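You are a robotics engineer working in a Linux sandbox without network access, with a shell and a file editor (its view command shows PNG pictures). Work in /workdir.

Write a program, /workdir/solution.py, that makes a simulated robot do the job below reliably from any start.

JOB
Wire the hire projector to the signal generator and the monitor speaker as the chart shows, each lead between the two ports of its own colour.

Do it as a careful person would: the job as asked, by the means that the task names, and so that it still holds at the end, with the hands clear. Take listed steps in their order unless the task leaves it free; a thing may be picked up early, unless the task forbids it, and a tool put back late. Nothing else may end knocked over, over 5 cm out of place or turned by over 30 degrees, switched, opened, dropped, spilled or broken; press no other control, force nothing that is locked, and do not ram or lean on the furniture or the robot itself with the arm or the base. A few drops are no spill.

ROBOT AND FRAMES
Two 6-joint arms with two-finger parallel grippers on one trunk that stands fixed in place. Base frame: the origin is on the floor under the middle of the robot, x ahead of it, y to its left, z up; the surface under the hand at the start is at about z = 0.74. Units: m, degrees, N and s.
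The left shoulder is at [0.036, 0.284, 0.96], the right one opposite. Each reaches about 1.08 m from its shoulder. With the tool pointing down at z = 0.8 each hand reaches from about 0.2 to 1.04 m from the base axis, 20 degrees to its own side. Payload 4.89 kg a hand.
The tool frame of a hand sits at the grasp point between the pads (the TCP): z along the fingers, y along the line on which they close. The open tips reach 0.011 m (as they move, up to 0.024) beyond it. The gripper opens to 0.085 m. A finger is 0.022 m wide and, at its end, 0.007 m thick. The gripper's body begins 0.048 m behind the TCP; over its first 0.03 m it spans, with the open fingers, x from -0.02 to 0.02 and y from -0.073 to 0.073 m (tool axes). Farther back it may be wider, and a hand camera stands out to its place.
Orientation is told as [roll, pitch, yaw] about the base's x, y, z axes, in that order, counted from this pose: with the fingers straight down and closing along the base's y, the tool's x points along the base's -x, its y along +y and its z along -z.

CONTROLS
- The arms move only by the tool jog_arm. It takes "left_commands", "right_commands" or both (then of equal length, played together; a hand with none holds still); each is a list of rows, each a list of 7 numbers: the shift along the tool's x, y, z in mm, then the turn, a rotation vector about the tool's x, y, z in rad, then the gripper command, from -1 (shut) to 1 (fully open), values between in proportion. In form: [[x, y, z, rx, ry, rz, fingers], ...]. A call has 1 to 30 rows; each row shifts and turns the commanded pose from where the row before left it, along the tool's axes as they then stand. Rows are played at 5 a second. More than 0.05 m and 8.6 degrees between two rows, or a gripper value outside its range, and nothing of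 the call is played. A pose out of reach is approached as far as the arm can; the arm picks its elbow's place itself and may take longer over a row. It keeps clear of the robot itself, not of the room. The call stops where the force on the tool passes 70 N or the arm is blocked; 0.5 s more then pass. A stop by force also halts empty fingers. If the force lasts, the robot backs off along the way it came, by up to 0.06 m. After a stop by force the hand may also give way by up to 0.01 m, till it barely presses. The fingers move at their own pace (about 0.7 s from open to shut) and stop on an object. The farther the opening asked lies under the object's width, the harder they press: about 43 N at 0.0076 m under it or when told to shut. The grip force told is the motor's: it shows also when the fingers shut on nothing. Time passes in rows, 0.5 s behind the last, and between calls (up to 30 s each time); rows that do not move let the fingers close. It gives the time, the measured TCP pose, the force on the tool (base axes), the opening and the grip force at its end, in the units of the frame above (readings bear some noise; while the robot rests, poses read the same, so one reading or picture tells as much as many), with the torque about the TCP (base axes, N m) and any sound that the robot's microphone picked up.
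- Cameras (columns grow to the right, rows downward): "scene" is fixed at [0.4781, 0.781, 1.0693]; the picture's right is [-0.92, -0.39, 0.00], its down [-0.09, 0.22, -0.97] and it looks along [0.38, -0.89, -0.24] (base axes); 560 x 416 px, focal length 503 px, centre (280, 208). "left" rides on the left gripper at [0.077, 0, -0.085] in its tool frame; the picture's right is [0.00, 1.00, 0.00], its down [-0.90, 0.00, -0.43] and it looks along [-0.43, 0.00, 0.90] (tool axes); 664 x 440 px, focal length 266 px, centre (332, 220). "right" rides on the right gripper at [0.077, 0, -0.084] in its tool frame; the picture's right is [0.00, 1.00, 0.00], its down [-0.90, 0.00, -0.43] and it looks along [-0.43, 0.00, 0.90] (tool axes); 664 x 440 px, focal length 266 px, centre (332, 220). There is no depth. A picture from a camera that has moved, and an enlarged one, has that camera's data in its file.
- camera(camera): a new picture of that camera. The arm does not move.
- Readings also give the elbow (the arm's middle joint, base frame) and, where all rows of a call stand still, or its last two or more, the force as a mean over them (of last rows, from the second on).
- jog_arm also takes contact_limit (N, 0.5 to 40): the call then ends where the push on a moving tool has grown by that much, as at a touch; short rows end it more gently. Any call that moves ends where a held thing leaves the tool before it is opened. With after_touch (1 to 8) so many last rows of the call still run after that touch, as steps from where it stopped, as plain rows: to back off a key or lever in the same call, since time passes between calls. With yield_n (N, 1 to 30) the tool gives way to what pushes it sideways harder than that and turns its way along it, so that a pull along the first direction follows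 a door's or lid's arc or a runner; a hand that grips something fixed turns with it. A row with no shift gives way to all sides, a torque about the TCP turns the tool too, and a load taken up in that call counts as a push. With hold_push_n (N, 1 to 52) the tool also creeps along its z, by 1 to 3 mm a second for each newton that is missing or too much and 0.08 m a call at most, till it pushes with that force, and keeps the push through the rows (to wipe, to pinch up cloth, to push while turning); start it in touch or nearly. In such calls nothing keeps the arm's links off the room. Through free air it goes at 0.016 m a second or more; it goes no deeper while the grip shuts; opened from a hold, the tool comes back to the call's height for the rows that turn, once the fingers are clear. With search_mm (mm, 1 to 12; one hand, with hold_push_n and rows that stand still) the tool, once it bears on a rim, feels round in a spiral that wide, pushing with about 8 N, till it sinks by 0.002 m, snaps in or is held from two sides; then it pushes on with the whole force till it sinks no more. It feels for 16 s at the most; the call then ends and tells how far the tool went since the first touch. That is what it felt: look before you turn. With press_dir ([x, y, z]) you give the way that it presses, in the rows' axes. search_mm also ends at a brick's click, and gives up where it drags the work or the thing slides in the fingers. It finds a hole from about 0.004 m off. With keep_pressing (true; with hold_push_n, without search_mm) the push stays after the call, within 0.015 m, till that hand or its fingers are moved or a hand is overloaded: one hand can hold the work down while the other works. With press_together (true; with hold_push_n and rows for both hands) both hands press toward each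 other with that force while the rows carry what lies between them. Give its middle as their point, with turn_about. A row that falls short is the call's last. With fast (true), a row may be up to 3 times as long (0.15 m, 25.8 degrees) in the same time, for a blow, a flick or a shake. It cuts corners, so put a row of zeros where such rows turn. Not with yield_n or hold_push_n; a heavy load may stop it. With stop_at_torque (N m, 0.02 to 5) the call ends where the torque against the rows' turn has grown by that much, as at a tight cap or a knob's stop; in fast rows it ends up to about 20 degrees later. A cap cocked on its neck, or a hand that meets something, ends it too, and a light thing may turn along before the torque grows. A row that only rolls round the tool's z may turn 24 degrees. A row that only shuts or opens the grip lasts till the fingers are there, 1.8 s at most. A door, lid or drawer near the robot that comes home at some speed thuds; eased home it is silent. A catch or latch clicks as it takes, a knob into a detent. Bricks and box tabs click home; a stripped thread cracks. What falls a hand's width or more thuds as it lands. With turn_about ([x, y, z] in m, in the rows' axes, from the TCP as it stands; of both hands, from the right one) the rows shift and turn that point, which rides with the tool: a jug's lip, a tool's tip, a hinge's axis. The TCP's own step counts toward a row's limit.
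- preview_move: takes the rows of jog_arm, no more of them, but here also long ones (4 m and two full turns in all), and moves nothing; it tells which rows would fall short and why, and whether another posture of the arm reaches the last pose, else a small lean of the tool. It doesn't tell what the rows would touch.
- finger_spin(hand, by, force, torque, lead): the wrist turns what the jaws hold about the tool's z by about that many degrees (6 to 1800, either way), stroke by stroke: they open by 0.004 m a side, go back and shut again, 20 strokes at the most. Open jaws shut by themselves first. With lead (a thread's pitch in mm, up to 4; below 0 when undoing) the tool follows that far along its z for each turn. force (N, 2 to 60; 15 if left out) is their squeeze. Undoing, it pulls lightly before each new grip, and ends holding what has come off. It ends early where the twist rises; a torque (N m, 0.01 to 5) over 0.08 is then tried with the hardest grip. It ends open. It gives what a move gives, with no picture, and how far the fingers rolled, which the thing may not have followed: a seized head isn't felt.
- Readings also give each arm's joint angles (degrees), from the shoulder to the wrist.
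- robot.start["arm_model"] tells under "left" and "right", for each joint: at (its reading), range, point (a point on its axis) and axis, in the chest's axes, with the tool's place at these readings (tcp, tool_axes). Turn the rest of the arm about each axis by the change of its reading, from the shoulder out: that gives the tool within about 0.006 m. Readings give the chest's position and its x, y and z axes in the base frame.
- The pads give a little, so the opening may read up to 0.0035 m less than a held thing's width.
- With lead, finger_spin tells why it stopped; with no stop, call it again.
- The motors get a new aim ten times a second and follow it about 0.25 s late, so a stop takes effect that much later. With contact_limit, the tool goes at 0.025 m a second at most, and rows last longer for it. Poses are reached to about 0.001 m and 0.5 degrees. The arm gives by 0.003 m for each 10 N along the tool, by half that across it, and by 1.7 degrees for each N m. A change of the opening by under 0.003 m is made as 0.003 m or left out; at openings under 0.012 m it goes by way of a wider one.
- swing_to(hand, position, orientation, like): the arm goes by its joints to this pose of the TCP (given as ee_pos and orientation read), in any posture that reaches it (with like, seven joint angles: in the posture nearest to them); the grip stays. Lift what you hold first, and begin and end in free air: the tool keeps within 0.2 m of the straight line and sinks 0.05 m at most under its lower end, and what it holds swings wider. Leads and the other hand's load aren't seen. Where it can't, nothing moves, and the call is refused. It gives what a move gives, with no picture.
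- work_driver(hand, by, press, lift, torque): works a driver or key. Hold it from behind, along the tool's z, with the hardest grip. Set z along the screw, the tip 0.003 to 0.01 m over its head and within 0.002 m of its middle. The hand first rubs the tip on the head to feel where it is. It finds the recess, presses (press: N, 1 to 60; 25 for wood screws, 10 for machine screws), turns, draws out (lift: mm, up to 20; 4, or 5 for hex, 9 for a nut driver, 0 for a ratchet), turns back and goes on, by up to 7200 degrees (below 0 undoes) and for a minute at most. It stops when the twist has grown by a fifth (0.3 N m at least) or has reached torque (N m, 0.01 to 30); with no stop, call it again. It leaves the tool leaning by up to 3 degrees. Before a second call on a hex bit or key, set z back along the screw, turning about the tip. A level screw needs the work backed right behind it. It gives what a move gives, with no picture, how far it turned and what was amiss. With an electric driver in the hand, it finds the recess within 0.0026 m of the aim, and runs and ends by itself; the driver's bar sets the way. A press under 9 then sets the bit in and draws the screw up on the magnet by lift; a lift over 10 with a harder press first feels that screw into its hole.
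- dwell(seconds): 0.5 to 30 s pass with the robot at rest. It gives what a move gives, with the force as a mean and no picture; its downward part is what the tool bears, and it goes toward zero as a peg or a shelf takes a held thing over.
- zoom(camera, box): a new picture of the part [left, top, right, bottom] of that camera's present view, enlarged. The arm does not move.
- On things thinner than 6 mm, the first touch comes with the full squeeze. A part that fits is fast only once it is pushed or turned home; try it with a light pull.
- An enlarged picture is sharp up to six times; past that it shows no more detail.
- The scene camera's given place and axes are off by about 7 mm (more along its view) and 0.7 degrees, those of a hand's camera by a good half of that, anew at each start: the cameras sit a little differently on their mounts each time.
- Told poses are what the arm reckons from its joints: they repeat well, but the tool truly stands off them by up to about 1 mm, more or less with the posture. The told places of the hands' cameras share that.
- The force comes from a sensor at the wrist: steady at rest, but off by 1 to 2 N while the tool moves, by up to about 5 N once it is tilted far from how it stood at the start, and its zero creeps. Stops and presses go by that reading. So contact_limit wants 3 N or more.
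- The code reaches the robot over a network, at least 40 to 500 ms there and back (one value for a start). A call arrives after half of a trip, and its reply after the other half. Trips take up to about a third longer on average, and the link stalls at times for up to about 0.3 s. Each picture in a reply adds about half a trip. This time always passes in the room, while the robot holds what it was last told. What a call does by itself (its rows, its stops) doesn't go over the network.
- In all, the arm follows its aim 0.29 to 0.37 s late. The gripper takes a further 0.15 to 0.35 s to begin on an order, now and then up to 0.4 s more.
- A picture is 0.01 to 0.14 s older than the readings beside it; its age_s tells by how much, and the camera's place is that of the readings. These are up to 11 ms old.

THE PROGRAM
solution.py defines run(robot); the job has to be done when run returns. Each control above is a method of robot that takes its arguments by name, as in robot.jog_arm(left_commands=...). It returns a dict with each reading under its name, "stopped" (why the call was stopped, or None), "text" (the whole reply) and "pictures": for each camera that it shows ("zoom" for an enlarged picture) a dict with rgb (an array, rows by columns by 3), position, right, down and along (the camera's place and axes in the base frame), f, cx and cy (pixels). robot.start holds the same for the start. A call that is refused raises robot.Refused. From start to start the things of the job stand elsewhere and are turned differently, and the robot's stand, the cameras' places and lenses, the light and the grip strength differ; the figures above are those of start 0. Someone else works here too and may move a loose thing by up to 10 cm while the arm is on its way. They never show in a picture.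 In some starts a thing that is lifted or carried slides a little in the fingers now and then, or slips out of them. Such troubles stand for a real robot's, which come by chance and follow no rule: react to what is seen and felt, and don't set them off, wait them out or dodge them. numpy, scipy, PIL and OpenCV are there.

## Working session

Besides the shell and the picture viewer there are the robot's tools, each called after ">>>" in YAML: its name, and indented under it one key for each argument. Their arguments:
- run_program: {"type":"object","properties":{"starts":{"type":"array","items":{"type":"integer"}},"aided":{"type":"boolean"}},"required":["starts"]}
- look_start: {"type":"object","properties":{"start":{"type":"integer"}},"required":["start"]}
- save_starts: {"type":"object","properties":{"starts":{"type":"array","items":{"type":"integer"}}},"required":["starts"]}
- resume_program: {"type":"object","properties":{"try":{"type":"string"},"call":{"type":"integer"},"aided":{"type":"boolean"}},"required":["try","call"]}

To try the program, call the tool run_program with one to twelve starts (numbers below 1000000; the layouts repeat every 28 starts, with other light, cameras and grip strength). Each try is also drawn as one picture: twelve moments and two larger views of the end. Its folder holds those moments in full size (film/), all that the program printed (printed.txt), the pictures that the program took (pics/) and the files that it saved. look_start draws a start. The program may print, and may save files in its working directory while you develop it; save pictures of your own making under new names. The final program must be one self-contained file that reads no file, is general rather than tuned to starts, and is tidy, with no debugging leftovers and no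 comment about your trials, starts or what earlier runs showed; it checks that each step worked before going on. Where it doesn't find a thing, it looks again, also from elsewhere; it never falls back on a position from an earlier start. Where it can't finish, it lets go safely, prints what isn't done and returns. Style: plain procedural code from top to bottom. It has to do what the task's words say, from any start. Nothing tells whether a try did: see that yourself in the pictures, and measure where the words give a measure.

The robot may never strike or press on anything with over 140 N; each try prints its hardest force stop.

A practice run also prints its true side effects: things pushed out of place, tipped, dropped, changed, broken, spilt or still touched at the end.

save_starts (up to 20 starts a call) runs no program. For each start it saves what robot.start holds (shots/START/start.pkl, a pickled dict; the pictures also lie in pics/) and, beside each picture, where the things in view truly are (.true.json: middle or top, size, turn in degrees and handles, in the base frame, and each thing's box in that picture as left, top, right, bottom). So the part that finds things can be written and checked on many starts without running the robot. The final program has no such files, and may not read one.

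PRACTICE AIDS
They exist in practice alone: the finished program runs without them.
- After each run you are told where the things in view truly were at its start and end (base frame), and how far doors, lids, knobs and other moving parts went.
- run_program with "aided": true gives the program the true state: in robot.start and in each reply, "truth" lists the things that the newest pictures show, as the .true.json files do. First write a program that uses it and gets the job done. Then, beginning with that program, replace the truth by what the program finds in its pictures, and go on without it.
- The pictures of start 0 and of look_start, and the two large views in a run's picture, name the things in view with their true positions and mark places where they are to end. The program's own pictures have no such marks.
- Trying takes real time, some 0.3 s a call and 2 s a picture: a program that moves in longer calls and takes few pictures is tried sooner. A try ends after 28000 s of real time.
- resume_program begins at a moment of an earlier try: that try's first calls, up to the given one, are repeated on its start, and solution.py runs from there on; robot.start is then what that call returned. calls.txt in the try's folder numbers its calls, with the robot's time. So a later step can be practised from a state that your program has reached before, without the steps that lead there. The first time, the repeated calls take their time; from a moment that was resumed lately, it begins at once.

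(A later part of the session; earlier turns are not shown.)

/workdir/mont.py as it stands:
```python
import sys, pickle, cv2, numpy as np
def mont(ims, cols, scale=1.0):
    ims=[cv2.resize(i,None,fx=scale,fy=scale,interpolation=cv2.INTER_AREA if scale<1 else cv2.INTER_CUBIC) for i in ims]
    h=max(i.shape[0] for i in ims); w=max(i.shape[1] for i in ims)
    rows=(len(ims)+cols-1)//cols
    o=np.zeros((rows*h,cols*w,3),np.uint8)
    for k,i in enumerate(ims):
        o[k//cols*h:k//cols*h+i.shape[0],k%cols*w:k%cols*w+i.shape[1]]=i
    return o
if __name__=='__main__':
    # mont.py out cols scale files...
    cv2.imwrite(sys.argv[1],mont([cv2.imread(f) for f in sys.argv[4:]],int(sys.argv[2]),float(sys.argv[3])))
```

View /workdir/v/a.png

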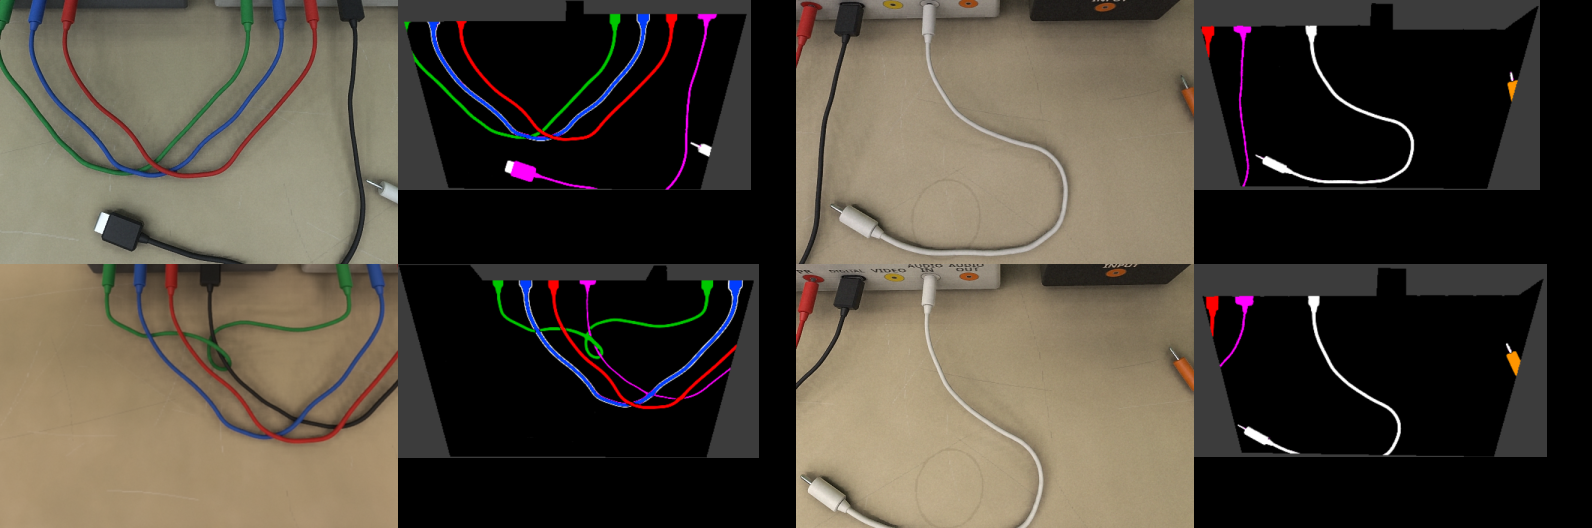

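```bash
cd /workdir; cat build.sh; cat src/10_head.py src/dbg.py src/20_motion.py src/30_camera.py src/40_ports.py
```

```text
cd /workdir; cat src/10_head.py src/dbg.py src/[2-9]0_*.py > solution.py; python -c "import solution"
"""Wire the projector to the signal generator and the speaker, each lead between the ports of its colour.

The hand cameras find the ports and are calibrated on them. Then each plug is found on the table,
gripped from above, carried to its port, pushed home and checked.
"""
from itertools import product

import cv2
import numpy as np
from scipy.ndimage import map_coordinates
from scipy.optimize import least_squares, minimize
from scipy.spatial.transform import Rotation

# The equipment, in m. Ports are listed by their distance from the panel's first port, to the right.
PANELS = {
    'generator': {'green': 0.0, 'blue': 0.032, 'red': 0.064, 'black': 0.104, 'white': 0.147},
    'projector': {'green': 0.0, 'blue': 0.032, 'red': 0.064, 'black': 0.104, 'yellow': 0.144,
                  'white': 0.180, 'orange': 0.218},
    'speaker': {'orange': 0.0},
}
# Each case: its left and right end along the panel, its depth and its height.
CASES = {'generator': (-0.028, 0.178, 0.16, 0.08), 'projector': (-0.029, 0.247, 0.16, 0.095),
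         'speaker': (-0.07, 0.07, 0.16, 0.2)}
LEADS = {'black': ('generator', 'projector'), 'green': ('generator', 'projector'),
         'blue': ('generator', 'projector'), 'red': ('generator', 'projector'),
         'white': ('generator', 'projector'), 'orange': ('projector', 'speaker')}
HUES = {'green': (85, 175), 'blue': (200, 260), 'red': (-25, 11), 'orange': (11, 36), 'yellow': (36, 65)}
# How the leads' log(red / green) and log(blue / green) differ from those of the table top.
TINTS = {'green': (-0.92, -0.4), 'blue': (-0.52, 0.77), 'red': (1.04, 0.09), 'orange': (0.62, -0.55)}
PORT_HEIGHT = 0.042
PLUG_RADIUS = 0.006
PLUG_HALF_LENGTH = 0.015
PLUG_WIDTH = dict.fromkeys(LEADS, 0.012) | {'black': 0.021}
PIN_LENGTH = dict.fromkeys(LEADS, 0.012) | {'black': 0.009}

# The robot.
TABLE_Z = 0.74
SIDE = {'left': 1, 'right': -1}
NEAR_DEVICES = {'left': ('generator', 'projector'), 'right': ('projector', 'speaker')}
ARM_LENGTH, WRIST_OFFSET, WRIST_LINK, WRIST_TO_TCP = 0.817, 0.134, 0.1, 0.242
OPEN = 0.085
# The outline of the gripper and its camera: along the tool's z, the range in x and the half width in y.
OUTLINE = np.array([(-0.17, -0.045, 0.045, 0.045), (-0.11, -0.04, 0.1, 0.06), (-0.07, -0.02, 0.1, 0.073),
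                    (-0.048, -0.02, 0.02, 0.073), (-0.02, -0.014, 0.014, 0.04), (0.022, -0.011, 0.011, 0.02)])

# The handling.
TILT = np.radians(15)
TOUCH_HEIGHT = 0.0255
GRIP_BACK = 0.007
CABLE_WIDTH = 0.004
EASY_SPAN = 0.27
CELL = 0.001
UP = np.array([0.0, 0.0, 1.0])

state = {}


class Trouble(Exception):
    """A step did not work; the message says what was seen or felt."""


np.set_printoptions(precision=4, suppress=True, linewidth=200, legacy='1.25')
LOG = []


def debug(*words):
    text = ' '.join('%.4g' % w if isinstance(w, float) else str(w) for w in words)
    LOG.append('[%.0f] %s' % (state['reply']['time_s'], text))
    open('log.txt', 'a').write(LOG[-1] + '\n')


def say(tag, hand):
    r = state['reply']
    extra = [l[:110] for l in r['text'].split('\n') if not l.startswith(('left', 'right', 'chest', 'time_s'))]
    debug(tag, r[hand + '_ee_pos'], r[hand + '_orientation'], 'F', r[hand + '_force'], 'gap', r[hand + '_finger_gap'], extra or '')


# ---------------------------------------------------------------- moving

def unit(v):
    return v / np.linalg.norm(v)


def heading(yaw):
    return np.array([np.cos(yaw), np.sin(yaw), 0.0])


def tool_axes(yaw, tilt, roll=0.0):
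    """Tool axes with the fingers tilted from straight down toward the heading yaw (rad)."""
    return Rotation.from_euler('xyz', [roll, -tilt, yaw]).as_matrix() @ np.diag([-1.0, 1.0, -1.0])


def pose(hand):
    roll, pitch, yaw = np.radians(state['reply'][hand + '_orientation'])
    return np.array(state['reply'][hand + '_ee_pos']), tool_axes(yaw, -pitch, roll)


def reading(hand, name):
    return np.array(state['reply'][hand + '_' + name])


def play(robot, hand, rows, **options):
    """Play rows of shifts and turns with the hand's present opening; tell why they stopped, if they did."""
    fingers = float(np.clip(2 * state[hand]['opening'] / OPEN - 1, -1, 1))
    rows = [[float(v) for v in row] + [fingers] for row in rows]
    for first in range(0, len(rows), 30):
        state['reply'] = robot.jog_arm(**{hand + '_commands': rows[first:first + 30]}, **options)
        if state['reply']['stopped']:
            return state['reply']['stopped']
    return None


def travel(robot, hand, path, step=0.045, **options):
    """Go in straight lines through a list of (position, axes)."""
    position, axes = pose(hand)
    rows = []
    for goal, goal_axes in path:
        turn = Rotation.from_matrix(axes.T @ goal_axes).as_rotvec()
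        count = int(max(np.linalg.norm(goal - position) / step, np.linalg.norm(turn) / 0.14)) + 1
        for k in range(count):
            now = axes @ Rotation.from_rotvec(turn * k / count).as_matrix()
            rows.append(np.r_[now.T @ (goal - position) * 1000, turn] / count)
        position, axes = goal, goal_axes
    return play(robot, hand, rows, **options)


def move(robot, hand, position, axes=None, **options):
    return travel(robot, hand, [(position, pose(hand)[1] if axes is None else axes)], **options)


def set_opening(robot, hand, opening):
    state[hand]['opening'] = opening
    play(robot, hand, [np.zeros(6)])


def spare_reach(hand, position, axes):
    """How much farther the arm could stretch with its tool at this pose."""
    shoulder = np.add(state['reply']['chest position'], state['arm_model'][hand]['point'][0])
    wrist = position - axes[:, 2] * WRIST_TO_TCP - shoulder
    pan = np.arctan2(wrist[1], wrist[0]) + SIDE[hand] * np.arcsin(min(WRIST_OFFSET / np.hypot(*wrist[:2]), 1))
    joint = wrist - WRIST_LINK * unit(np.cross(axes[:, 2], np.cross(UP, heading(pan))))
    return ARM_LENGTH - np.hypot(joint @ heading(pan), joint[2])


def park(robot, hand):
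    """Lift the hand and take it to its own side."""
    position, axes = pose(hand)
    rest = np.array([0.55, SIDE[hand] * 0.5, TABLE_Z + 0.3])
    if np.linalg.norm(position - rest) > 0.01:
        above = np.array([min(position[0], 0.78), position[1], max(position[2], TABLE_Z + 0.2)])
        travel(robot, hand, [(above, axes), (rest, tool_axes(0, 0))])


# ---------------------------------------------------------------- cameras

def corrected(raw, error):
    """A picture with the camera's mounting error (shift and turn, in its own axes) taken out."""
    axes = np.array([raw['right'], raw['down'], raw['along']])
    return {'rgb': raw['rgb'], 'f': raw['f'], 'centre': np.array([raw['cx'], raw['cy']]), 'raw': raw,
            'position': raw['position'] + axes.T @ error[:3],
            'axes': Rotation.from_rotvec(error[3:]).as_matrix() @ axes}


def project(view, points):
    local = (points - view['position']) @ view['axes'].T
    return view['centre'] + view['f'] * local[..., :2] / np.maximum(local[..., 2:], 0.01)


def on_plane(view, pixels, point, normal):
    """Where the lines of sight through these pixels meet a plane."""
    rays = ((pixels - view['centre']) / view['f']) @ view['axes'][:2] + view['axes'][2]
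    return view['position'] + rays * ((point - view['position']) @ normal / (rays @ normal))[..., None]


def in_picture(view, points, margin=0):
    pixels = project(view, points)
    return np.all((pixels > margin) & (pixels < np.array(view['rgb'].shape[1::-1]) - margin), axis=-1)


def sample(view, image, points):
    """The values of an image of this view at a two-dimensional array of points."""
    pixels = (project(view, points) - 0.5).astype(np.float32)
    return cv2.remap(image, pixels[..., 0], pixels[..., 1], cv2.INTER_LINEAR, borderMode=cv2.BORDER_REPLICATE)


def camera_at(hand, position, axes):
    """The hand's camera as it would stand with the tool at this pose."""
    lens = state[hand]['lens']
    right, down, along = lens['axes'] @ axes.T
    raw = dict(lens['raw'], position=position + axes @ lens['position'], right=right, down=down, along=along)
    return corrected(raw, state[hand]['error'])


def facing(hand, target, axes, distance):
    """The tool position from which the camera has the target in the middle of its picture."""
    view = camera_at(hand, np.zeros(3), axes)
    return target - view['axes'][2] * distance - view['position']


def look(robot, hand, target=None, times=1):
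    """Take a picture with the hand's camera, enlarged around a point if one is given."""
    if target is None:
        return corrected(robot.camera(camera=hand)['pictures'][hand], state[hand]['error'])
    view = camera_at(hand, *pose(hand))
    half = view['centre'] / times
    middle = np.clip(project(view, target), half, 2 * view['centre'] - half)
    box = [int(round(v)) for v in np.r_[middle - half, middle + half]]
    return corrected(robot.zoom(camera=hand, box=box)['pictures']['zoom'], state[hand]['error'])


def blur(image, sigma):
    return cv2.GaussianBlur(image.astype(np.float32), (0, 0), sigma)


def ramp(value, low, high):
    return np.clip((value - low) / (high - low), 0, 1)


def hue_offset(hue, colour):
    """How many degrees a hue lies outside the colour's range; below zero inside it."""
    low, high = HUES[colour]
    return np.abs((hue - (low + high) / 2 + 180) % 360 - 180) - (high - low) / 2


# ---------------------------------------------------------------- finding the ports

def panel_point(panel, distance, height):
    x, y, yaw = panel
    return np.array([x + distance * np.sin(yaw), y - distance * np.cos(yaw), height])


def port(device, colour):
    """A port's middle and the direction into it."""
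    panel = state['panels'][device]
    return panel_point(panel, PANELS[device][colour], state['port_z']), heading(panel[2])


def coloured_discs(view):
    """Upright coloured discs of a port's size at a port's height, as (colour, middle)."""
    hue, saturation, value = cv2.split(cv2.cvtColor(blur(view['rgb'], 0.6) / 255, cv2.COLOR_RGB2HSV))
    found = []
    for colour in HUES:
        for least in (0.3, 0.45, 0.6, 0.72):
            mask = (hue_offset(hue, colour) < 0) & (saturation > least) & (value > 0.06)
            for outline in cv2.findContours(mask.astype(np.uint8), cv2.RETR_EXTERNAL, cv2.CHAIN_APPROX_NONE)[0]:
                pixels = outline[:, 0] + 0.5
                if len(pixels) < 12:
                    continue
                middle = on_plane(view, pixels.mean(0), UP * (TABLE_Z + PORT_HEIGHT), UP)
                if not 0.1 < middle[0] - view['position'][0] < 0.6:
                    continue
                rim = on_plane(view, pixels, middle, heading(0))
                radii = np.linalg.norm(rim - rim.mean(0), axis=1)
                known = any(c == colour and np.linalg.norm(m - middle) < 0.01 for c, m in found)
                if 0.0068 < radii.mean() < 0.0115 and radii.std() < 0.0014 and not known:
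                    found.append((colour, middle))
    return found


def rough_panels(view):
    """Sort the discs into panels: for each device seen, the middles of its ports by colour."""
    discs = coloured_discs(view)
    panels = {}
    for device in ('projector', 'generator', 'speaker'):
        ports, best = PANELS[device], {}
        for colour, middle in discs:
            if colour not in ports:
                continue
            row = {}
            for other, place in discs:
                gap = ports.get(other, 9) - ports[colour]
                if (abs(place[1] - middle[1] + gap) < 0.005 + 0.08 * abs(gap)
                        and abs(place[0] - middle[0]) < 0.006 + 0.2 * abs(gap)):
                    row[other] = place
            if device == 'speaker':
                end = panels.get('projector', {}).get('yellow')
                fits = end is not None and middle[1] < end[1] - 0.14 and abs(middle[0] - end[0]) < 0.11
            else:
                fits = len(row) >= 3 and ('yellow' in row) == (device == 'projector')
                fits = fits and (device == 'projector' or 'projector' in panels)
            if fits and len(row) > len(best):
                best = row
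        if best:
            panels[device] = best
            discs = [(c, m) for c, m in discs if m is not best.get(c)]
    return panels


def find_hole(view, middle, inward, colour, reach):
    """Match a port's opening near where it is expected; give its middle, or None if it doesn't show."""
    if not in_picture(view, middle, 15):
        return None
    cell, across = 0.0002, np.cross(UP, inward)
    half = np.array([50, 25] if colour == 'black' else [24, 24])
    spread = int(reach / cell)
    wide, high = np.meshgrid(*[np.arange(-n, n + 1) * cell for n in half])
    if colour == 'black':
        pattern = np.exp(-(np.maximum(np.abs(wide) - 0.0081, np.abs(high) - 0.0033) / 0.0005) ** 2)
    else:
        pattern = ramp(np.hypot(wide, high), 0.0019, 0.0025)
    wide, high = np.meshgrid(*[np.arange(-n, n + 1) * cell for n in half + spread])
    rgb = view['rgb'].astype(np.float32)
    patch = np.log(sample(view, rgb, middle + wide[..., None] * across + high[..., None] * UP).max(2) + 10)
    match = cv2.matchTemplate(blur(patch, 1.5) - blur(patch, 8), blur(pattern, 1.5) - blur(pattern, 8),
                              cv2.TM_CCOEFF_NORMED)
    i, j = np.array(np.unravel_index(match[1:-1, 1:-1].argmax(), match[1:-1, 1:-1].shape)) + 1
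    if match[i, j] < (0.5 if colour == 'black' else 0.7):
        return None
    shift = [k - spread + np.clip((a - c) / min(2 * (a - 2 * b + c), -1e-9), -1, 1)
             for k, (a, b, c) in ((j, match[i, j - 1:j + 2]), (i, match[i - 1:i + 2, j]))]
    hole = middle + cell * (shift[0] * across + shift[1] * UP)
    if colour in HUES:
        ring = hole + 0.0045 * np.array([[UP, -UP, across, -across]])
        hue = cv2.cvtColor(sample(view, rgb, ring) / 255, cv2.COLOR_RGB2HSV)[0, :, 0]
        if np.median(hue_offset(hue, colour)) > 15:
            return None
    return hole


def sight_ports(hand, view, reach):
    """All ports that show in a picture, as (picture, device, colour, pixel, weight)."""
    sightings = []
    for device in NEAR_DEVICES[hand]:
        for colour in PANELS[device]:
            hole = find_hole(view, *port(device, colour), colour, reach)
            if hole is not None:
                sightings.append((view['raw'], device, colour, project(view, hole), 1.0))
    return sightings


def adjust(hand, sightings):
    """Fit the camera's mounting error and the panels' places to all sightings; give the median misfit."""
    devices = NEAR_DEVICES[hand]
    start = np.r_[state[hand]['error'], state['port_z'], np.ravel([state['panels'][device] for device in devices])]
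    pictures = {id(raw): raw for raw, *_ in sightings}

    def misfits(x):
        views = {key: corrected(raw, x[:6]) for key, raw in pictures.items()}
        panels = dict(zip(devices, x[7:].reshape(-1, 3)))
        parts = [x[:6] / [0.05, 0.05, 0.08, 0.08, 0.08, 0.08], x[9::3] / 0.5, (x[6:] - start[6:])]
        for raw, device, colour, pixel, weight in sightings:
            view, point = views[id(raw)], panel_point(panels[device], PANELS[device][colour], x[6])
            scale = 1000 * (point - view['position']) @ view['axes'][2] / view['f']
            parts.append((project(view, point) - pixel) * scale * weight)
        return np.concatenate(parts)

    fit = least_squares(misfits, start, x_scale=0.01, loss='soft_l1', f_scale=0.2)
    state[hand]['error'], state['port_z'] = fit.x[:6], fit.x[6]
    state['panels'].update(zip(devices, fit.x[7:].reshape(-1, 3)))
    return np.median(np.abs(fit.fun[-2 * len(sightings):])) / 1000


def locate_panels(robot, hand):
    """Look along the row of devices until this hand's two are seen; give the rough sightings."""
    wanted = NEAR_DEVICES[hand]
    for x, y, z in ((0.7, 0.13, 0.18), (0.68, 0.25, 0.2), (0.68, 0.02, 0.2), (0.62, 0.13, 0.24), (0.74, 0.18, 0.15)):
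        move(robot, hand, np.array([x, SIDE[hand] * y, TABLE_Z + z]), tool_axes(0, 0.56))
        view = look(robot, hand)
        panels = rough_panels(view)
        if all(device in panels for device in wanted):
            break
    else:
        raise Trouble('the %s hand does not see the ports of the %s and the %s' % (hand, *wanted))
    sightings = []
    for device in wanted:
        ports = panels[device]
        first = np.mean([middle[:2] + [0, PANELS[device][c]] for c, middle in ports.items()], axis=0)
        state['panels'][device] = np.r_[first, 0.0]
        sightings += [(view['raw'], device, c, project(view, middle), 0.2) for c, middle in ports.items()]
    return sightings


def survey(robot, hand):
    """Measure the ports from several sides, which also calibrates the hand's camera."""
    sightings = locate_panels(robot, hand)
    adjust(hand, sightings)
    near = ('projector', 'blue') if hand == 'left' else ('projector', 'black')
    far = ('generator', 'red') if hand == 'left' else ('speaker', 'orange')
    plan = [(near, 0, 35, 0.2), (near, 35, 20, 0.2), (near, 0, 0, 0.22), (near, -35, 20, 0.2),
            (far, -25, 25, 0.22), (far, 25, 25, 0.22), (far, 0, 20, 0.19)]
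    for number, (target, yaw, tilt, distance) in enumerate(plan):
        axes = tool_axes(*np.radians([yaw, tilt]))
        middle = port(*target)[0]
        move(robot, hand, facing(hand, middle, axes, distance), axes)
        sightings += sight_ports(hand, look(robot, hand, middle, 2), 0.012 if number < 2 or number == 4 else 0.007)
        misfit = adjust(hand, sightings)
    if misfit > 0.0005 or len(sightings) < 25:
        raise Trouble('the pictures of the %s hand do not agree on the ports' % hand)
    debug('survey', hand, len(sightings), misfit * 1000, state[hand]['error'] * 1000, state['port_z'], state['panels'])


def prepare(robot):
    state.update(reply=robot.start, arm_model=robot.start['arm_model'], panels={}, port_z=TABLE_Z + PORT_HEIGHT,
                 seated=set(), loose={colour: [] for colour in LEADS})
    for hand in SIDE:
        raw, (position, axes) = robot.start['pictures'][hand], pose(hand)
        lens = {'raw': raw, 'position': axes.T @ (raw['position'] - position),
                'axes': np.array([raw['right'], raw['down'], raw['along']]) @ axes}
        state[hand] = {'lens': lens, 'error': np.zeros(6), 'opening': OPEN}
```

```bash
cd /workdir; cat src/50_plugs.py src/60_holds.py
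```

```text
# ---------------------------------------------------------------- finding the plugs

def solids():
    """The cases and the seated plugs as boxes: origin, axes (inward, right, up), low corner, high corner."""
    boxes = []
    for device, panel in state['panels'].items():
        left, right, depth, height = CASES[device]
        origin, inward = panel_point(panel, 0, TABLE_Z), heading(panel[2])
        axes = np.array([inward, np.cross(inward, UP), UP])
        boxes.append((origin, axes, (-0.003, left - 0.003, 0), (depth, right + 0.003, height + 0.003)))
        for colour in PANELS[device]:
            if (device, colour) in state['seated']:
                half = PLUG_WIDTH[colour] / 2 + 0.002
                boxes.append((port(device, colour)[0], axes, (-0.042, -half, -0.008), (0, half, 0.008)))
    return boxes


def table_map(hand, view):
    """The picture redrawn on the table top, with a layer for each lead that tells where it shows."""
    level = UP * (TABLE_Z + PLUG_RADIUS)
    size = np.array(view['rgb'].shape[1::-1])
    outline = on_plane(view, size * np.array([[0, 0], [1, 0], [1, 1], [0, 1]]), level, UP)[:, :2]
    origin = np.maximum(outline.min(0), view['position'][:2] - [0.2, 0.4])
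    end = np.minimum(outline.max(0), view['position'][:2] + [0.33, 0.4])
    x, y = np.meshgrid(*[np.arange(a, b, CELL) for a, b in zip(origin, end)], indexing='ij')
    points = np.stack([x, y, np.full(x.shape, level[2])], axis=-1)
    hidden = np.zeros(view['rgb'].shape[:2], np.uint8)
    boxes = [base + np.array(list(product(*zip(low, high)))) @ axes for base, axes, low, high in solids()]
    for corners in boxes + finger_corners(hand):
        cv2.fillConvexPoly(hidden, cv2.convexHull(project(view, corners).astype(np.int32)), 1)
    seen = in_picture(view, points, 1) & (sample(view, hidden, points) == 0)

    light = np.log(sample(view, blur(view['rgb'], 0.4 * CELL * view['f'] / 0.28), points) + 8)
    tone = np.stack([light.mean(2), light[..., 0] - light[..., 1], light[..., 2] - light[..., 1]], axis=-1)
    usual = np.median(tone[seen], axis=0)
    bare = (seen & (np.linalg.norm((tone - usual) / [0.6, 0.08, 0.08], axis=-1) < 1))[..., None]
    tone -= (blur(tone * bare, 18) + 0.01 * usual) / (blur(bare, 18)[..., None] + 0.01)
    brightness, tint = tone[..., 0], tone[..., 1:]
    strength = np.linalg.norm(tint, axis=-1) + 1e-6
    layers = {}
    for colour, full in TINTS.items():
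        share = tint @ full / np.dot(full, full)
        layers[colour] = ramp(share, 0.3, 0.6) * ramp(tint @ unit(np.array(full)) / strength, 0.85, 0.93)
    grey = (1 - ramp(strength, 0.3, 0.4)) * ramp(tint[..., 1] - 0.5 * tint[..., 0] + 0.03 * np.minimum(brightness, 0), 0.05, 0.12)
    layers['white'] = grey * ramp(brightness, -0.4, -0.2)
    layers['black'] = grey - layers['white']
    layers = {colour: (layer * seen).astype(np.float32) for colour, layer in layers.items()}
    return {'origin': origin, 'seen': seen.astype(np.float32), 'layers': layers, 'any': np.minimum(sum(layers.values()), 1)}


def finger_corners(hand):
    """A box around the fingers, which hide what lies behind them."""
    position, axes = pose(hand)
    half = float(reading(hand, 'finger_gap')) / 2
    boxes = []
    for side in (-1, 1):
        tip = [(x, side * (half + y), 0.023 - 0.25 * half) for x in (-0.013, 0.013) for y in (-0.001, 0.009)]
        root = [(x, side * y, -0.05) for x in (-0.02, 0.02) for y in (0, 0.075)]
        boxes.append(position + np.array(tip + root) @ axes.T)
    return boxes


def patch(table, layer, place, along, across, outside=0.0):
    """A layer's values on a grid laid out from a place (x, y, yaw), ahead of it and to its left."""
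    a, b = np.meshgrid(along, across, indexing='ij')
    x = place[0] + a * np.cos(place[2]) - b * np.sin(place[2]) - table['origin'][0]
    y = place[1] + a * np.sin(place[2]) + b * np.cos(place[2]) - table['origin'][1]
    return map_coordinates(layer, [x / CELL, y / CELL], order=1, cval=outside)


def seen_from(place, point):
    """How far a point lies ahead of a place and to its left."""
    dx, dy = point[:2] - place[:2]
    return np.array([dx * np.cos(place[2]) + dy * np.sin(place[2]), dy * np.cos(place[2]) - dx * np.sin(place[2])])


def ahead(place, distance):
    return place + distance * heading(place[2])


def span(low, high):
    return np.arange(low, high + 0.0005, 0.001)


def plug_fit(table, colour, place):
    """How well a plug's outline fits at a place, up to 1: body, pin and cable, and none of its colour around."""
    half, front = PLUG_WIDTH[colour] / 2, PLUG_HALF_LENGTH
    along, across = span(-0.0345, 0.0345), span(-half - 0.0045, half + 0.0045)
    own, anything = [patch(table, layer, place, along, across) for layer in (table['layers'][colour], table['any'])]
    a, b = np.meshgrid(along, np.abs(across), indexing='ij')
    body = (np.abs(a) < front) & (b < half)
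    sides = (np.abs(a) < front) & (b > half)
    shoulders = (np.abs(np.abs(a) - front - 0.003) < 0.003) & (b < half) & (b > np.where(a < 0, 0.004, half - 0.003))
    tail, beyond = (b < 0.002) & (a < -front), (b < 0.002) & (a > front + PIN_LENGTH[colour] + 0.001)
    filled = 0.55 * own + 0.45 * anything
    return (filled[body].mean() - 0.7 * own[sides].mean() - 0.5 * own[shoulders].mean()
            + 0.3 * (filled[tail].mean() - own[beyond].mean() - 1))


def find_plugs(table, colour):
    """The loose plugs of one colour as places (x, y, yaw of the body), the best fit first."""
    thick = blur(table['layers'][colour], 0.35 * PLUG_WIDTH[colour] / CELL)
    found = []
    for _ in range(6):
        i, j = np.unravel_index(thick.argmax(), thick.shape)
        if thick[i, j] < 0.45:
            break
        cv2.circle(thick, (int(j), int(i)), 14, 0, -1)
        middle = table['origin'] + CELL * np.array([i, j])
        trials = [ahead(np.r_[middle, yaw], shift)
                  for yaw in np.radians(np.arange(-180, 180, 15)) for shift in (-0.007, 0, 0.007)]
        place = max(trials, key=lambda trial: plug_fit(table, colour, trial))
        simplex = place + np.vstack([np.zeros(3), np.diag([0.002, 0.002, 0.12])])
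        fit = minimize(lambda trial: -plug_fit(table, colour, trial), place, method='Nelder-Mead',
                       options={'initial_simplex': simplex, 'xatol': 0.001, 'fatol': 0.001})
        if patch(table, table['seen'], fit.x, span(-0.035, 0.015), span(-0.01, 0.01)).mean() > 0.93:
            found.append((-fit.fun, fit.x))
    plugs = []
    for score, place in sorted(found, key=lambda pair: -pair[0]):
        apart = [np.abs(seen_from(other, place)) > [0.035, 0.8 * PLUG_WIDTH[colour]] for other in plugs]
        if score > 0.45 and all(np.any(gaps) for gaps in apart):
            plugs.append(place)
    return plugs


def look_down(robot, hand, spot):
    """Map the table around a spot from above."""
    other = 'left' if hand == 'right' else 'right'
    park(robot, other)
    axes = tool_axes(0, 0)
    position = np.array([np.clip(spot[0] + 0.02, 0.6, 0.9), spot[1], TABLE_Z + 0.24])
    while spare_reach(hand, position, axes) < 0.01:
        position += [-0.008, 0.005 * SIDE[hand], 0]
    now, now_axes = pose(hand)
    travel(robot, hand, [(np.r_[now[:2], max(now[2], TABLE_Z + 0.15)], now_axes), (position, axes)])
    return table_map(hand, look(robot, hand, np.array([spot[0] - 0.03, spot[1], TABLE_Z]), 2))


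# ---------------------------------------------------------------- choosing where to grip and where to lay down

def grip_pose(place, tilt):
    """The tool's pose with its fingertips on the table at a place."""
    height = 0.022 * np.cos(tilt) + 0.011 * abs(np.sin(tilt)) + 0.0014
    return np.array([place[0], place[1], TABLE_Z + height]), tool_axes(place[2], tilt)


def has_room(hand, position, axes):
    """Whether the arm reaches a pose and its gripper stays clear of the cases and the seated plugs."""
    points = []
    for z in np.linspace(OUTLINE[0, 0], OUTLINE[-1, 0], 25):
        low, high, half = [np.interp(z, OUTLINE[:, 0], OUTLINE[:, k]) for k in (1, 2, 3)]
        points += product(np.linspace(low, high, 4), np.linspace(-half, half, 9), [z])
    points = position + np.array(points) @ axes.T
    for origin, box_axes, low, high in solids():
        local = (points - origin) @ box_axes.T
        if np.any(np.all((local > low) & (local < high), axis=1)):
            return False
    return spare_reach(hand, position, axes) > 0.008


def clutter(table, place, along, inner, outer):
    """The area in mm2 that is not bare table in two strips, one on each side of a place."""
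    across = np.r_[-span(inner, outer), span(inner, outer)]
    return patch(table, table['any'] + 1 - table['seen'], place, span(*along), across, 1.0).sum()


def is_crossed(table, colour, place, along, half):
    others = sum(table['layers'][other] for other in TINTS if other != colour)
    return patch(table, others, place, span(*along), span(-half, half)).sum() > 12


def lies_free(table, colour, plug):
    """Whether the fingers can come down beside a plug and take nothing else with it."""
    half = PLUG_WIDTH[colour] / 2
    beside = clutter(table, plug, (-0.02, 0.012), half + 0.003, half + 0.013)
    in_front = clutter(table, plug, (0.016, 0.024), half + 0.001, half + 0.005)
    debug('   free?', colour, plug, float(beside), float(in_front))
    return beside + in_front < 15 and not is_crossed(table, colour, plug, (-0.018, 0.024), half + 0.002)


def trace_cable(table, colour, plug):
    """Places on the cable behind a plug, 5 mm apart, each heading toward the plug."""
    filled = 0.6 * table['layers'][colour] + 0.4 * table['any']
    places = [ahead(plug, -0.02)]
    for _ in range(26):
        turns = np.linspace(-0.45, 0.45, 19)
        fits = [patch(table, filled, places[-1] + [0, 0, turn], span(-0.012, -0.002), span(-0.001, 0.001)).mean()
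                - 0.1 * abs(turn) for turn in turns]
        if max(fits) < 0.3:
            break
        places.append(ahead(places[-1] + [0, 0, turns[np.argmax(fits)]], -0.005))
    return [np.r_[middle[:2], np.arctan2(*(front - back)[1::-1])]
            for front, middle, back in zip(places, places[2:], places[4:])]


def find_hold(table, colour, plug, hands):
    """The best way to take a plug: by its body if that lies free, or else by its cable, as near as can be."""
    options = []
    if lies_free(table, colour, plug):
        options.append((ahead(plug, -GRIP_BACK), PLUG_WIDTH[colour], GRIP_BACK))
    for number, place in enumerate(trace_cable(table, colour, plug)):
        if (number > 0 and clutter(table, place, (-0.013, 0.013), 0.005, 0.015) < 15
                and not is_crossed(table, colour, place, (-0.013, 0.013), 0.005)):
            options.append((place, CABLE_WIDTH, 0.03 + 0.005 * number))
    for place, width, behind in options:
        yaw = (place[2] + np.pi) % (2 * np.pi) - np.pi
        backward = abs(yaw) > np.radians(105)
        place = np.r_[place[:2], yaw - np.pi * np.sign(yaw) * backward]
        for tilt, hand in product((0, TILT) if width == CABLE_WIDTH else (TILT,), hands):
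            if has_room(hand, *grip_pose(place, tilt)):
                return {'hand': hand, 'colour': colour, 'plug': plug, 'place': place, 'tilt': tilt,
                        'width': width, 'behind': behind, 'backward': backward}
    return None


def free_spot(table, hold, wish, partner):
    """A place for a plug near the wished one, with bare table around it and within its cable's reach."""
    colour, hand = hold['colour'], hold['hand']
    taken = table['any'] - 0.7 * table['layers'][colour] + 1 - table['seen']
    front = state['panels']['projector'][0]
    spots = []
    for x, y in product(np.arange(front - 0.22, front - 0.07, 0.01), wish[1] + np.arange(-0.12, 0.121, 0.01)):
        spot = np.array([x, y, 0.0])
        cost = patch(table, taken, spot, span(-0.035, 0.035)[::2], span(-0.03, 0.03)[::2], 1.0).sum() / 8
        cost += 100 * np.linalg.norm(spot[:2] - wish[:2])
        cost += 500 * max(np.linalg.norm(ahead(spot, -0.025)[:2] - partner[:2]) - EASY_SPAN + 0.02, 0)
        cost += 500 * max(0.05 - (y - partner[1]) * np.sign(wish[1] - partner[1]), 0)
        spots.append((cost, spot))
    for cost, spot in sorted(spots, key=lambda pair: pair[0]):
        if has_room(hand, *grip_pose(ahead(spot, 0.03 - hold['behind']), hold['tilt'])):
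            debug('   spot', spot, 'wish', wish, float(cost))
            return spot
    raise Trouble('there is no room to lay the %s plug' % colour)
```

```bash
cd /workdir; cat src/70_handle.py src/80_main.py; cat lg.sh sheet.py; ls runs
```

```text
# ---------------------------------------------------------------- handling a plug

def check_held(hold):
    gap = reading(hold['hand'], 'finger_gap')
    if not hold['width'] - 0.0032 < gap < hold['width'] + 0.002:
        raise Trouble('the fingers stand %.1f mm apart on the %s lead' % (1000 * gap, hold['colour']))


def take(robot, hold):
    """Grip a lead at the chosen place, with the fingertips just above the table."""
    hand, colour = hold['hand'], hold['colour']
    position, axes = grip_pose(hold['place'], hold['tilt'])
    state[hand]['opening'] = hold['width'] + 0.011
    travel(robot, hand, [(position - 0.1 * axes[:, 2] + 0.08 * UP, axes), (position + 0.07 * UP, axes)])
    table = table_map(hand, look(robot, hand, np.r_[hold['plug'][:2], TABLE_Z], 2))
    near = [plug for plug in find_plugs(table, colour) if np.linalg.norm(seen_from(hold['plug'], plug)) < 0.008]
    debug('   hover', [(seen_from(hold['plug'], p) * 1000, np.degrees(p[2] - hold['plug'][2]).round(1), plug_fit(table, colour, p).round(2)) for p in find_plugs(table, colour)])
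    if hold['width'] > CABLE_WIDTH:
        if not near:
            raise Trouble('the %s plug is no longer where it was seen' % colour)
        position[:2] += seen_from(hold['plug'], near[0])[1] * heading(hold['plug'][2] + np.pi / 2)[:2]
    move(robot, hand, position + 0.014 * UP, axes)
    touched = move(robot, hand, position - 0.004 * UP, axes, step=0.002, contact_limit=3)
    height = pose(hand)[0][2] - position[2]
    debug('   touch', touched and touched[:30], float(height * 1000), (pose(hand)[0] - position)[:2] * 1000, reading(hand, 'force'))
    if height > 0.0028:
        raise Trouble('the fingers came down on something beside the %s lead' % colour)
    move(robot, hand, pose(hand)[0] + 0.0008 * UP)
    set_opening(robot, hand, 0)
    hold['height'] = pose(hand)[0][2]
    debug('   shut', float(reading(hand, 'finger_gap')) * 1000, float(reading(hand, 'gripper_force')), float(hold['height']))
    check_held(hold)


def carry(robot, hold, path):
    stopped = travel(robot, hold['hand'], path, step=0.025)
    debug('   carried', stopped, reading(hold['hand'], 'force'), float(reading(hold['hand'], 'finger_gap')) * 1000)
    if stopped:
        raise Trouble('carrying the %s lead ended early: %s' % (hold['colour'], stopped))
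    check_held(hold)


def let_go(robot, hand):
    """Open the fingers a little and draw them away along their length."""
    set_opening(robot, hand, min(float(reading(hand, 'finger_gap')) + 0.008, OPEN))
    position, axes = pose(hand)
    move(robot, hand, position - 0.06 * axes[:, 2])


def lay_down(robot, hold, spot):
    """Draw a held lead out from under others, carry it to a spot and lay it there with its plug ahead."""
    hand = hold['hand']
    position, axes = pose(hand)
    sign = -1 if hold['backward'] else 1
    path = []
    if hold['width'] == CABLE_WIDTH:
        position = position - sign * 0.05 * heading(hold['place'][2]) + 0.003 * UP
        path.append((position, axes))
    yaw = -np.sign(hold['place'][2]) * np.radians(100) if hold['backward'] else 0.0
    goal, goal_axes = grip_pose(ahead(np.r_[spot[:2], yaw], -sign * hold['behind']), hold['tilt'])
    goal[2] = hold['height'] + 0.001
    lead_in = sign * heading(yaw) * (0.03 if hold['width'] == CABLE_WIDTH else 0)
    path += [(position + 0.04 * UP, axes), (goal + lead_in + 0.04 * UP, goal_axes), (goal + 0.008 * UP, goal_axes)]
    carry(robot, hold, path)
    move(robot, hand, goal, step=0.002, contact_limit=3)
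    let_go(robot, hand)


def seat_pose(hold, device):
    """The tool's pose with the held plug home in its port."""
    middle, inward = port(device, hold['colour'])
    position = middle - inward * (PLUG_HALF_LENGTH + GRIP_BACK)
    position[2] = hold.get('height', TABLE_Z + 0.0265) + PORT_HEIGHT - PLUG_RADIUS + 0.0005
    return position, tool_axes(state['panels'][device][2], TILT)


def press(robot, hand, direction, force, rows, **options):
    axes = pose(hand)[1]
    return play(robot, hand, [np.zeros(6)] * rows, hold_push_n=force, press_dir=list(map(float, direction @ axes)), **options)


def plug_in(robot, hold, device):
    """Carry a held plug to its port, push it home and try it with a light pull."""
    hand, colour = hold['hand'], hold['colour']
    home, axes = seat_pose(hold, device)
    middle, inward = port(device, colour)
    position, now_axes = pose(hand)
    lane = home[2] + 0.028
    before = home - 0.04 * inward
    back = np.r_[min(position[0], before[0]), position[1], lane]
    look(robot, hand, position - 0.018 * UP, 3)
    carry(robot, hold, [(position + 0.02 * UP, now_axes), (back, now_axes), (np.r_[before[:2], lane], axes), (before, axes)])
    hole = find_hole(look(robot, hand, middle, 3), middle, inward, colour, 0.008)
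    debug('   hole', None if hole is None else (hole - middle) * 1000)
    if hole is not None:
        view = camera_at(hand, *pose(hand))
        state['panels'][device][:2] += (on_plane(view, project(view, hole), middle, UP) - middle)[:2]
        home, axes = seat_pose(hold, device)
    start = home - (PIN_LENGTH[colour] + 0.006) * inward
    move(robot, hand, start, axes)
    move(robot, hand, start, axes)
    idle = reading(hand, 'force')
    move(robot, hand, home + 0.01 * inward, axes, step=0.002, contact_limit=4)
    depth = (pose(hand)[0] - home) @ inward
    debug('   met', (pose(hand)[0] - home) * 1000, reading(hand, 'force'), 'idle', idle)
    for number, force in enumerate((28, 40, 50)):
        if number == 1 or (number == 0 and depth < -0.0078 and colour != 'black'):
            press(robot, hand, inward, 8, 2, search_mm=5)
            say('   search', hand)
        press(robot, hand, inward, force, 8)
        pushed = pose(hand)[0]
        debug('   pushed', force, (pushed - home) * 1000, reading(hand, 'force'), reading(hand, 'orientation'), state['reply']['stopped'])
        press(robot, hand, -inward, 4, 5)
        give = (pushed - pose(hand)[0]) @ inward
        debug('   pulled', float(give * 1000), reading(hand, 'force'))
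        if give < 0.004:
            state['seated'].add((device, colour))
            let_go(robot, hand)
            look(robot, hand, middle, 3)
            return
        move(robot, hand, pushed, step=0.002, contact_limit=4)
    move(robot, hand, before, axes)
    raise Trouble('the %s plug does not stay in the %s' % (colour, device))


def give_up(robot, hand):
    """Lay down whatever the hand still holds, clear of the panels, and lift the hand."""
    position, axes = pose(hand)
    if state[hand]['opening'] == 0 and reading(hand, 'finger_gap') > 0.001 and position[2] > TABLE_Z + 0.035:
        position[0] = min(position[0], state['panels']['projector'][0] - 0.12)
        move(robot, hand, position, step=0.02)
        move(robot, hand, np.r_[position[:2], TABLE_Z + 0.027], step=0.004, contact_limit=3)
    let_go(robot, hand)


# ---------------------------------------------------------------- the job

def open_ends(colour):
    return [device for device in LEADS[colour] if (device, colour) not in state['seated']]


def nearer_hand(spot):
    return 'left' if spot[1] > 0 else 'right'


def update_plugs(table, colour):
    """Bring the list of a lead's loose plugs up to date with a map."""
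    found = find_plugs(table, colour)
    unseen = [plug for plug in state['loose'][colour]
              if patch(table, table['seen'], plug, span(-0.04, 0.02), span(-0.015, 0.015)).min() < 0.5
              and all(np.linalg.norm(seen_from(other, plug)) > 0.03 for other in found)]
    state['loose'][colour] = found + unseen


def scan(robot):
    """Look over the table, and then farther around, until all loose plugs have been seen."""
    corner = port('generator', 'green')[0][:2]
    state['loose'] = {colour: [] for colour in LEADS}
    usual = [(-0.08, -0.72), (-0.08, -0.48), (-0.08, -0.24), (-0.08, 0.0)]
    wider = [(0.06, -0.78), (-0.08, -0.92), (-0.2, -0.84), (-0.2, -0.6), (-0.2, -0.36), (-0.2, -0.12), (-0.2, 0.12),
             (-0.08, 0.2), (0.06, 0.16), (-0.08, -0.12), (-0.08, -0.36), (-0.08, -0.6)]
    for offset in usual + wider:
        if all(len(state['loose'][colour]) >= len(open_ends(colour)) for colour in LEADS):
            break
        spot = corner + offset
        table = look_down(robot, nearer_hand(spot), spot)
        for colour in LEADS:
            if open_ends(colour):
                update_plugs(table, colour)
    debug('scan', {c: [p.round(3).tolist() for p in v] for c, v in state['loose'].items()})


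def plan(colour):
    """The next move for a lead: the plug, its device or else a spot on the way, the hands for it, the other end."""
    ends = open_ends(colour)
    plugs = state['loose'][colour][:len(ends)]
    if len(plugs) < len(ends):
        raise Trouble('a plug of the %s lead is not in sight' % colour)
    if len(ends) == 2:
        forward = heading(0) + heading(plugs[0][2]) + heading(plugs[1][2])
        plugs.sort(key=lambda plug: -plug[:2] @ np.cross(UP, forward)[:2])
        partners = [ahead(plug, -0.025) for plug in plugs[::-1]]
    else:
        middle, inward = port(*{(device, colour) for device in LEADS[colour]}.intersection(state['seated']).pop())
        partners = [middle - 0.04 * inward]
    moves = []
    for plug, device, partner in zip(plugs, ends, partners):
        middle, inward = port(device, colour)
        side = 1 if device == LEADS[colour][0] else -1
        hands = [hand for hand in sorted(SIDE, key=lambda h: -SIDE[h] * (plug[1] + middle[1]))
                 if spare_reach(hand, *seat_pose({'colour': colour}, device)) > 0.015
                 and spare_reach(hand, *grip_pose(plug, TILT)) > 0.012]
        stretch = np.linalg.norm((middle - 0.04 * inward - partner)[:2])
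        direct = hands and (len(ends) == 1 or (side * (middle[1] - partner[1]) > 0.03 and stretch < EASY_SPAN))
        wish = np.array([middle[0] - 0.19, partner[1] + side * np.clip(side * (middle[1] - partner[1]), 0.06, 0.21)])
        outward = side * (middle[1] - plug[1])
        moves.append({'plug': plug, 'device': device if direct else None, 'wish': wish, 'partner': partner,
                      'hands': hands if direct else sorted(SIDE, key=lambda h: -SIDE[h] * (plug[1] + wish[1])),
                      'rank': (not direct, outward if direct else -outward)})
    return sorted(moves, key=lambda move: move['rank'])


def advance(robot, colour):
    """Make one move with a lead; tell whether there was one to make."""
    looked = None
    for _ in range(3):
        step = plan(colour)[0]
        if looked is not None and np.linalg.norm(looked - step['plug'][:2]) < 0.04:
            break
        looked = step['plug'][:2]
        table = look_down(robot, step['hands'][0], looked)
        update_plugs(table, colour)
    hold = find_hold(table, colour, step['plug'], step['hands'])
    debug('step', colour, step['plug'], step['device'], step['hands'], hold and (hold['hand'], hold['width'], hold['behind'], hold['backward']))
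    if hold is None:
        return False
    hand = state['busy'] = hold['hand']
    park(robot, 'left' if hand == 'right' else 'right')
    rest = [plug for plug in state['loose'][colour] if plug is not step['plug']]
    if step['device'] and hold['width'] > CABLE_WIDTH and not hold['backward']:
        take(robot, hold)
        plug_in(robot, hold, step['device'])
        state['loose'][colour] = rest
    else:
        wish = step['wish'] if not step['device'] else np.array([step['wish'][0], step['plug'][1]])
        spot = free_spot(look_down(robot, hand, wish + [0.03, 0]), hold, wish, step['partner'])
        take(robot, hold)
        lay_down(robot, hold, spot)
        state['loose'][colour] = [spot] + rest
    return True


def run(robot):
    prepare(robot)
    for hand, other in (('left', 'right'), ('right', 'left')):
        park(robot, other)
        survey(robot, hand)
    scan(robot)
    for _ in range(30):
        waiting = [colour for colour in LEADS if open_ends(colour)]
        if not waiting:
            break
        state['busy'] = None
        try:
            if not any(advance(robot, colour) for colour in waiting):
                debug('STUCK')
                break
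        except Trouble as trouble:
            debug('TROUBLE', trouble)
            print(trouble)
            if state['busy']:
                give_up(robot, state['busy'])
            scan(robot)
    for y in (0.2, -0.15):
        look_down(robot, nearer_hand([0, y]), np.array([0.78, y])); look(robot, nearer_hand([0, y]))
    for hand in SIDE:
        park(robot, hand)
    print('not done:', [(device, colour) for colour in LEADS for device in open_ends(colour)])
grep -v -e survey -e 'not in sight' -e ' scan ' -e 'free?' -e hover $1/log.txt | sed 's/np.float64//g;s/np.float32//g;s/array//g;s/stopped in row [0-9]* ([a-z]* hand)://g;s/the [a-z]* tool went since the first touch//;s/  */ /g' | python -c "
import sys,re
for l in sys.stdin:
    print(re.sub(r'-?\d+\.\d{2,}', lambda m: ('%.3f' if abs(float(m.group()))<1 and 'step' in l or 'spot' in l else '%.1f') % float(m.group()) if 'search' not in l else m.group(), l.rstrip())[:${2:-150}])"
import sys, glob, json, re, cv2, numpy as np
from mont import mont
# sheet.py run t0 t1 cols scale
d, t0, t1, cols, sc = sys.argv[1], float(sys.argv[2]), float(sys.argv[3]), int(sys.argv[4]), float(sys.argv[5])
T = {}
for l in open(d + '/calls.txt'):
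    m = re.match(r'\s*(\d+)\D+?([\d.]+) s', l)
    if m: T[int(m.group(1))] = float(m.group(2))
ims = []
for f in sorted(glob.glob(d + '/pics/*.png')):
    n = int(f.split('/')[-1].split('_')[0]); t = T.get(n, -1)
    if t0 <= t <= t1:
        im = cv2.resize(cv2.imread(f), (664, 440))[::-1, ::-1].copy(); cv2.putText(im, '%d t=%.0f' % (n, t), (5, 30), 0, 1, (0, 255, 255), 2); ims.append(im)
step = int(sys.argv[6]) if len(sys.argv) > 6 else 1
cv2.imwrite('v/a.png', mont(ims[::step], cols, sc)); print(len(ims))
003_start1
004_start1
005_start0
005_start19
005_start22
005_start24
005_start25
005_start27
005_start5
005_start7
006_start0
006_start1
006_start19
006_start24
007_start1
008_start25
009_start28
009_start29
009_start30
009_start31
009_start32
009_start33
009_start34
009_start35
009_start36
009_start37
009_start38
009_start39
010_start40
010_start41
010_start42
010_start43
010_start44
010_start45
010_start46
010_start47
010_start48
010_start49
010_start50
010_start51
011_start52
011_start53
011_start54
011_start55
012_start28
012_start43
012_start44
013_start28
013_start43
013_start44
```

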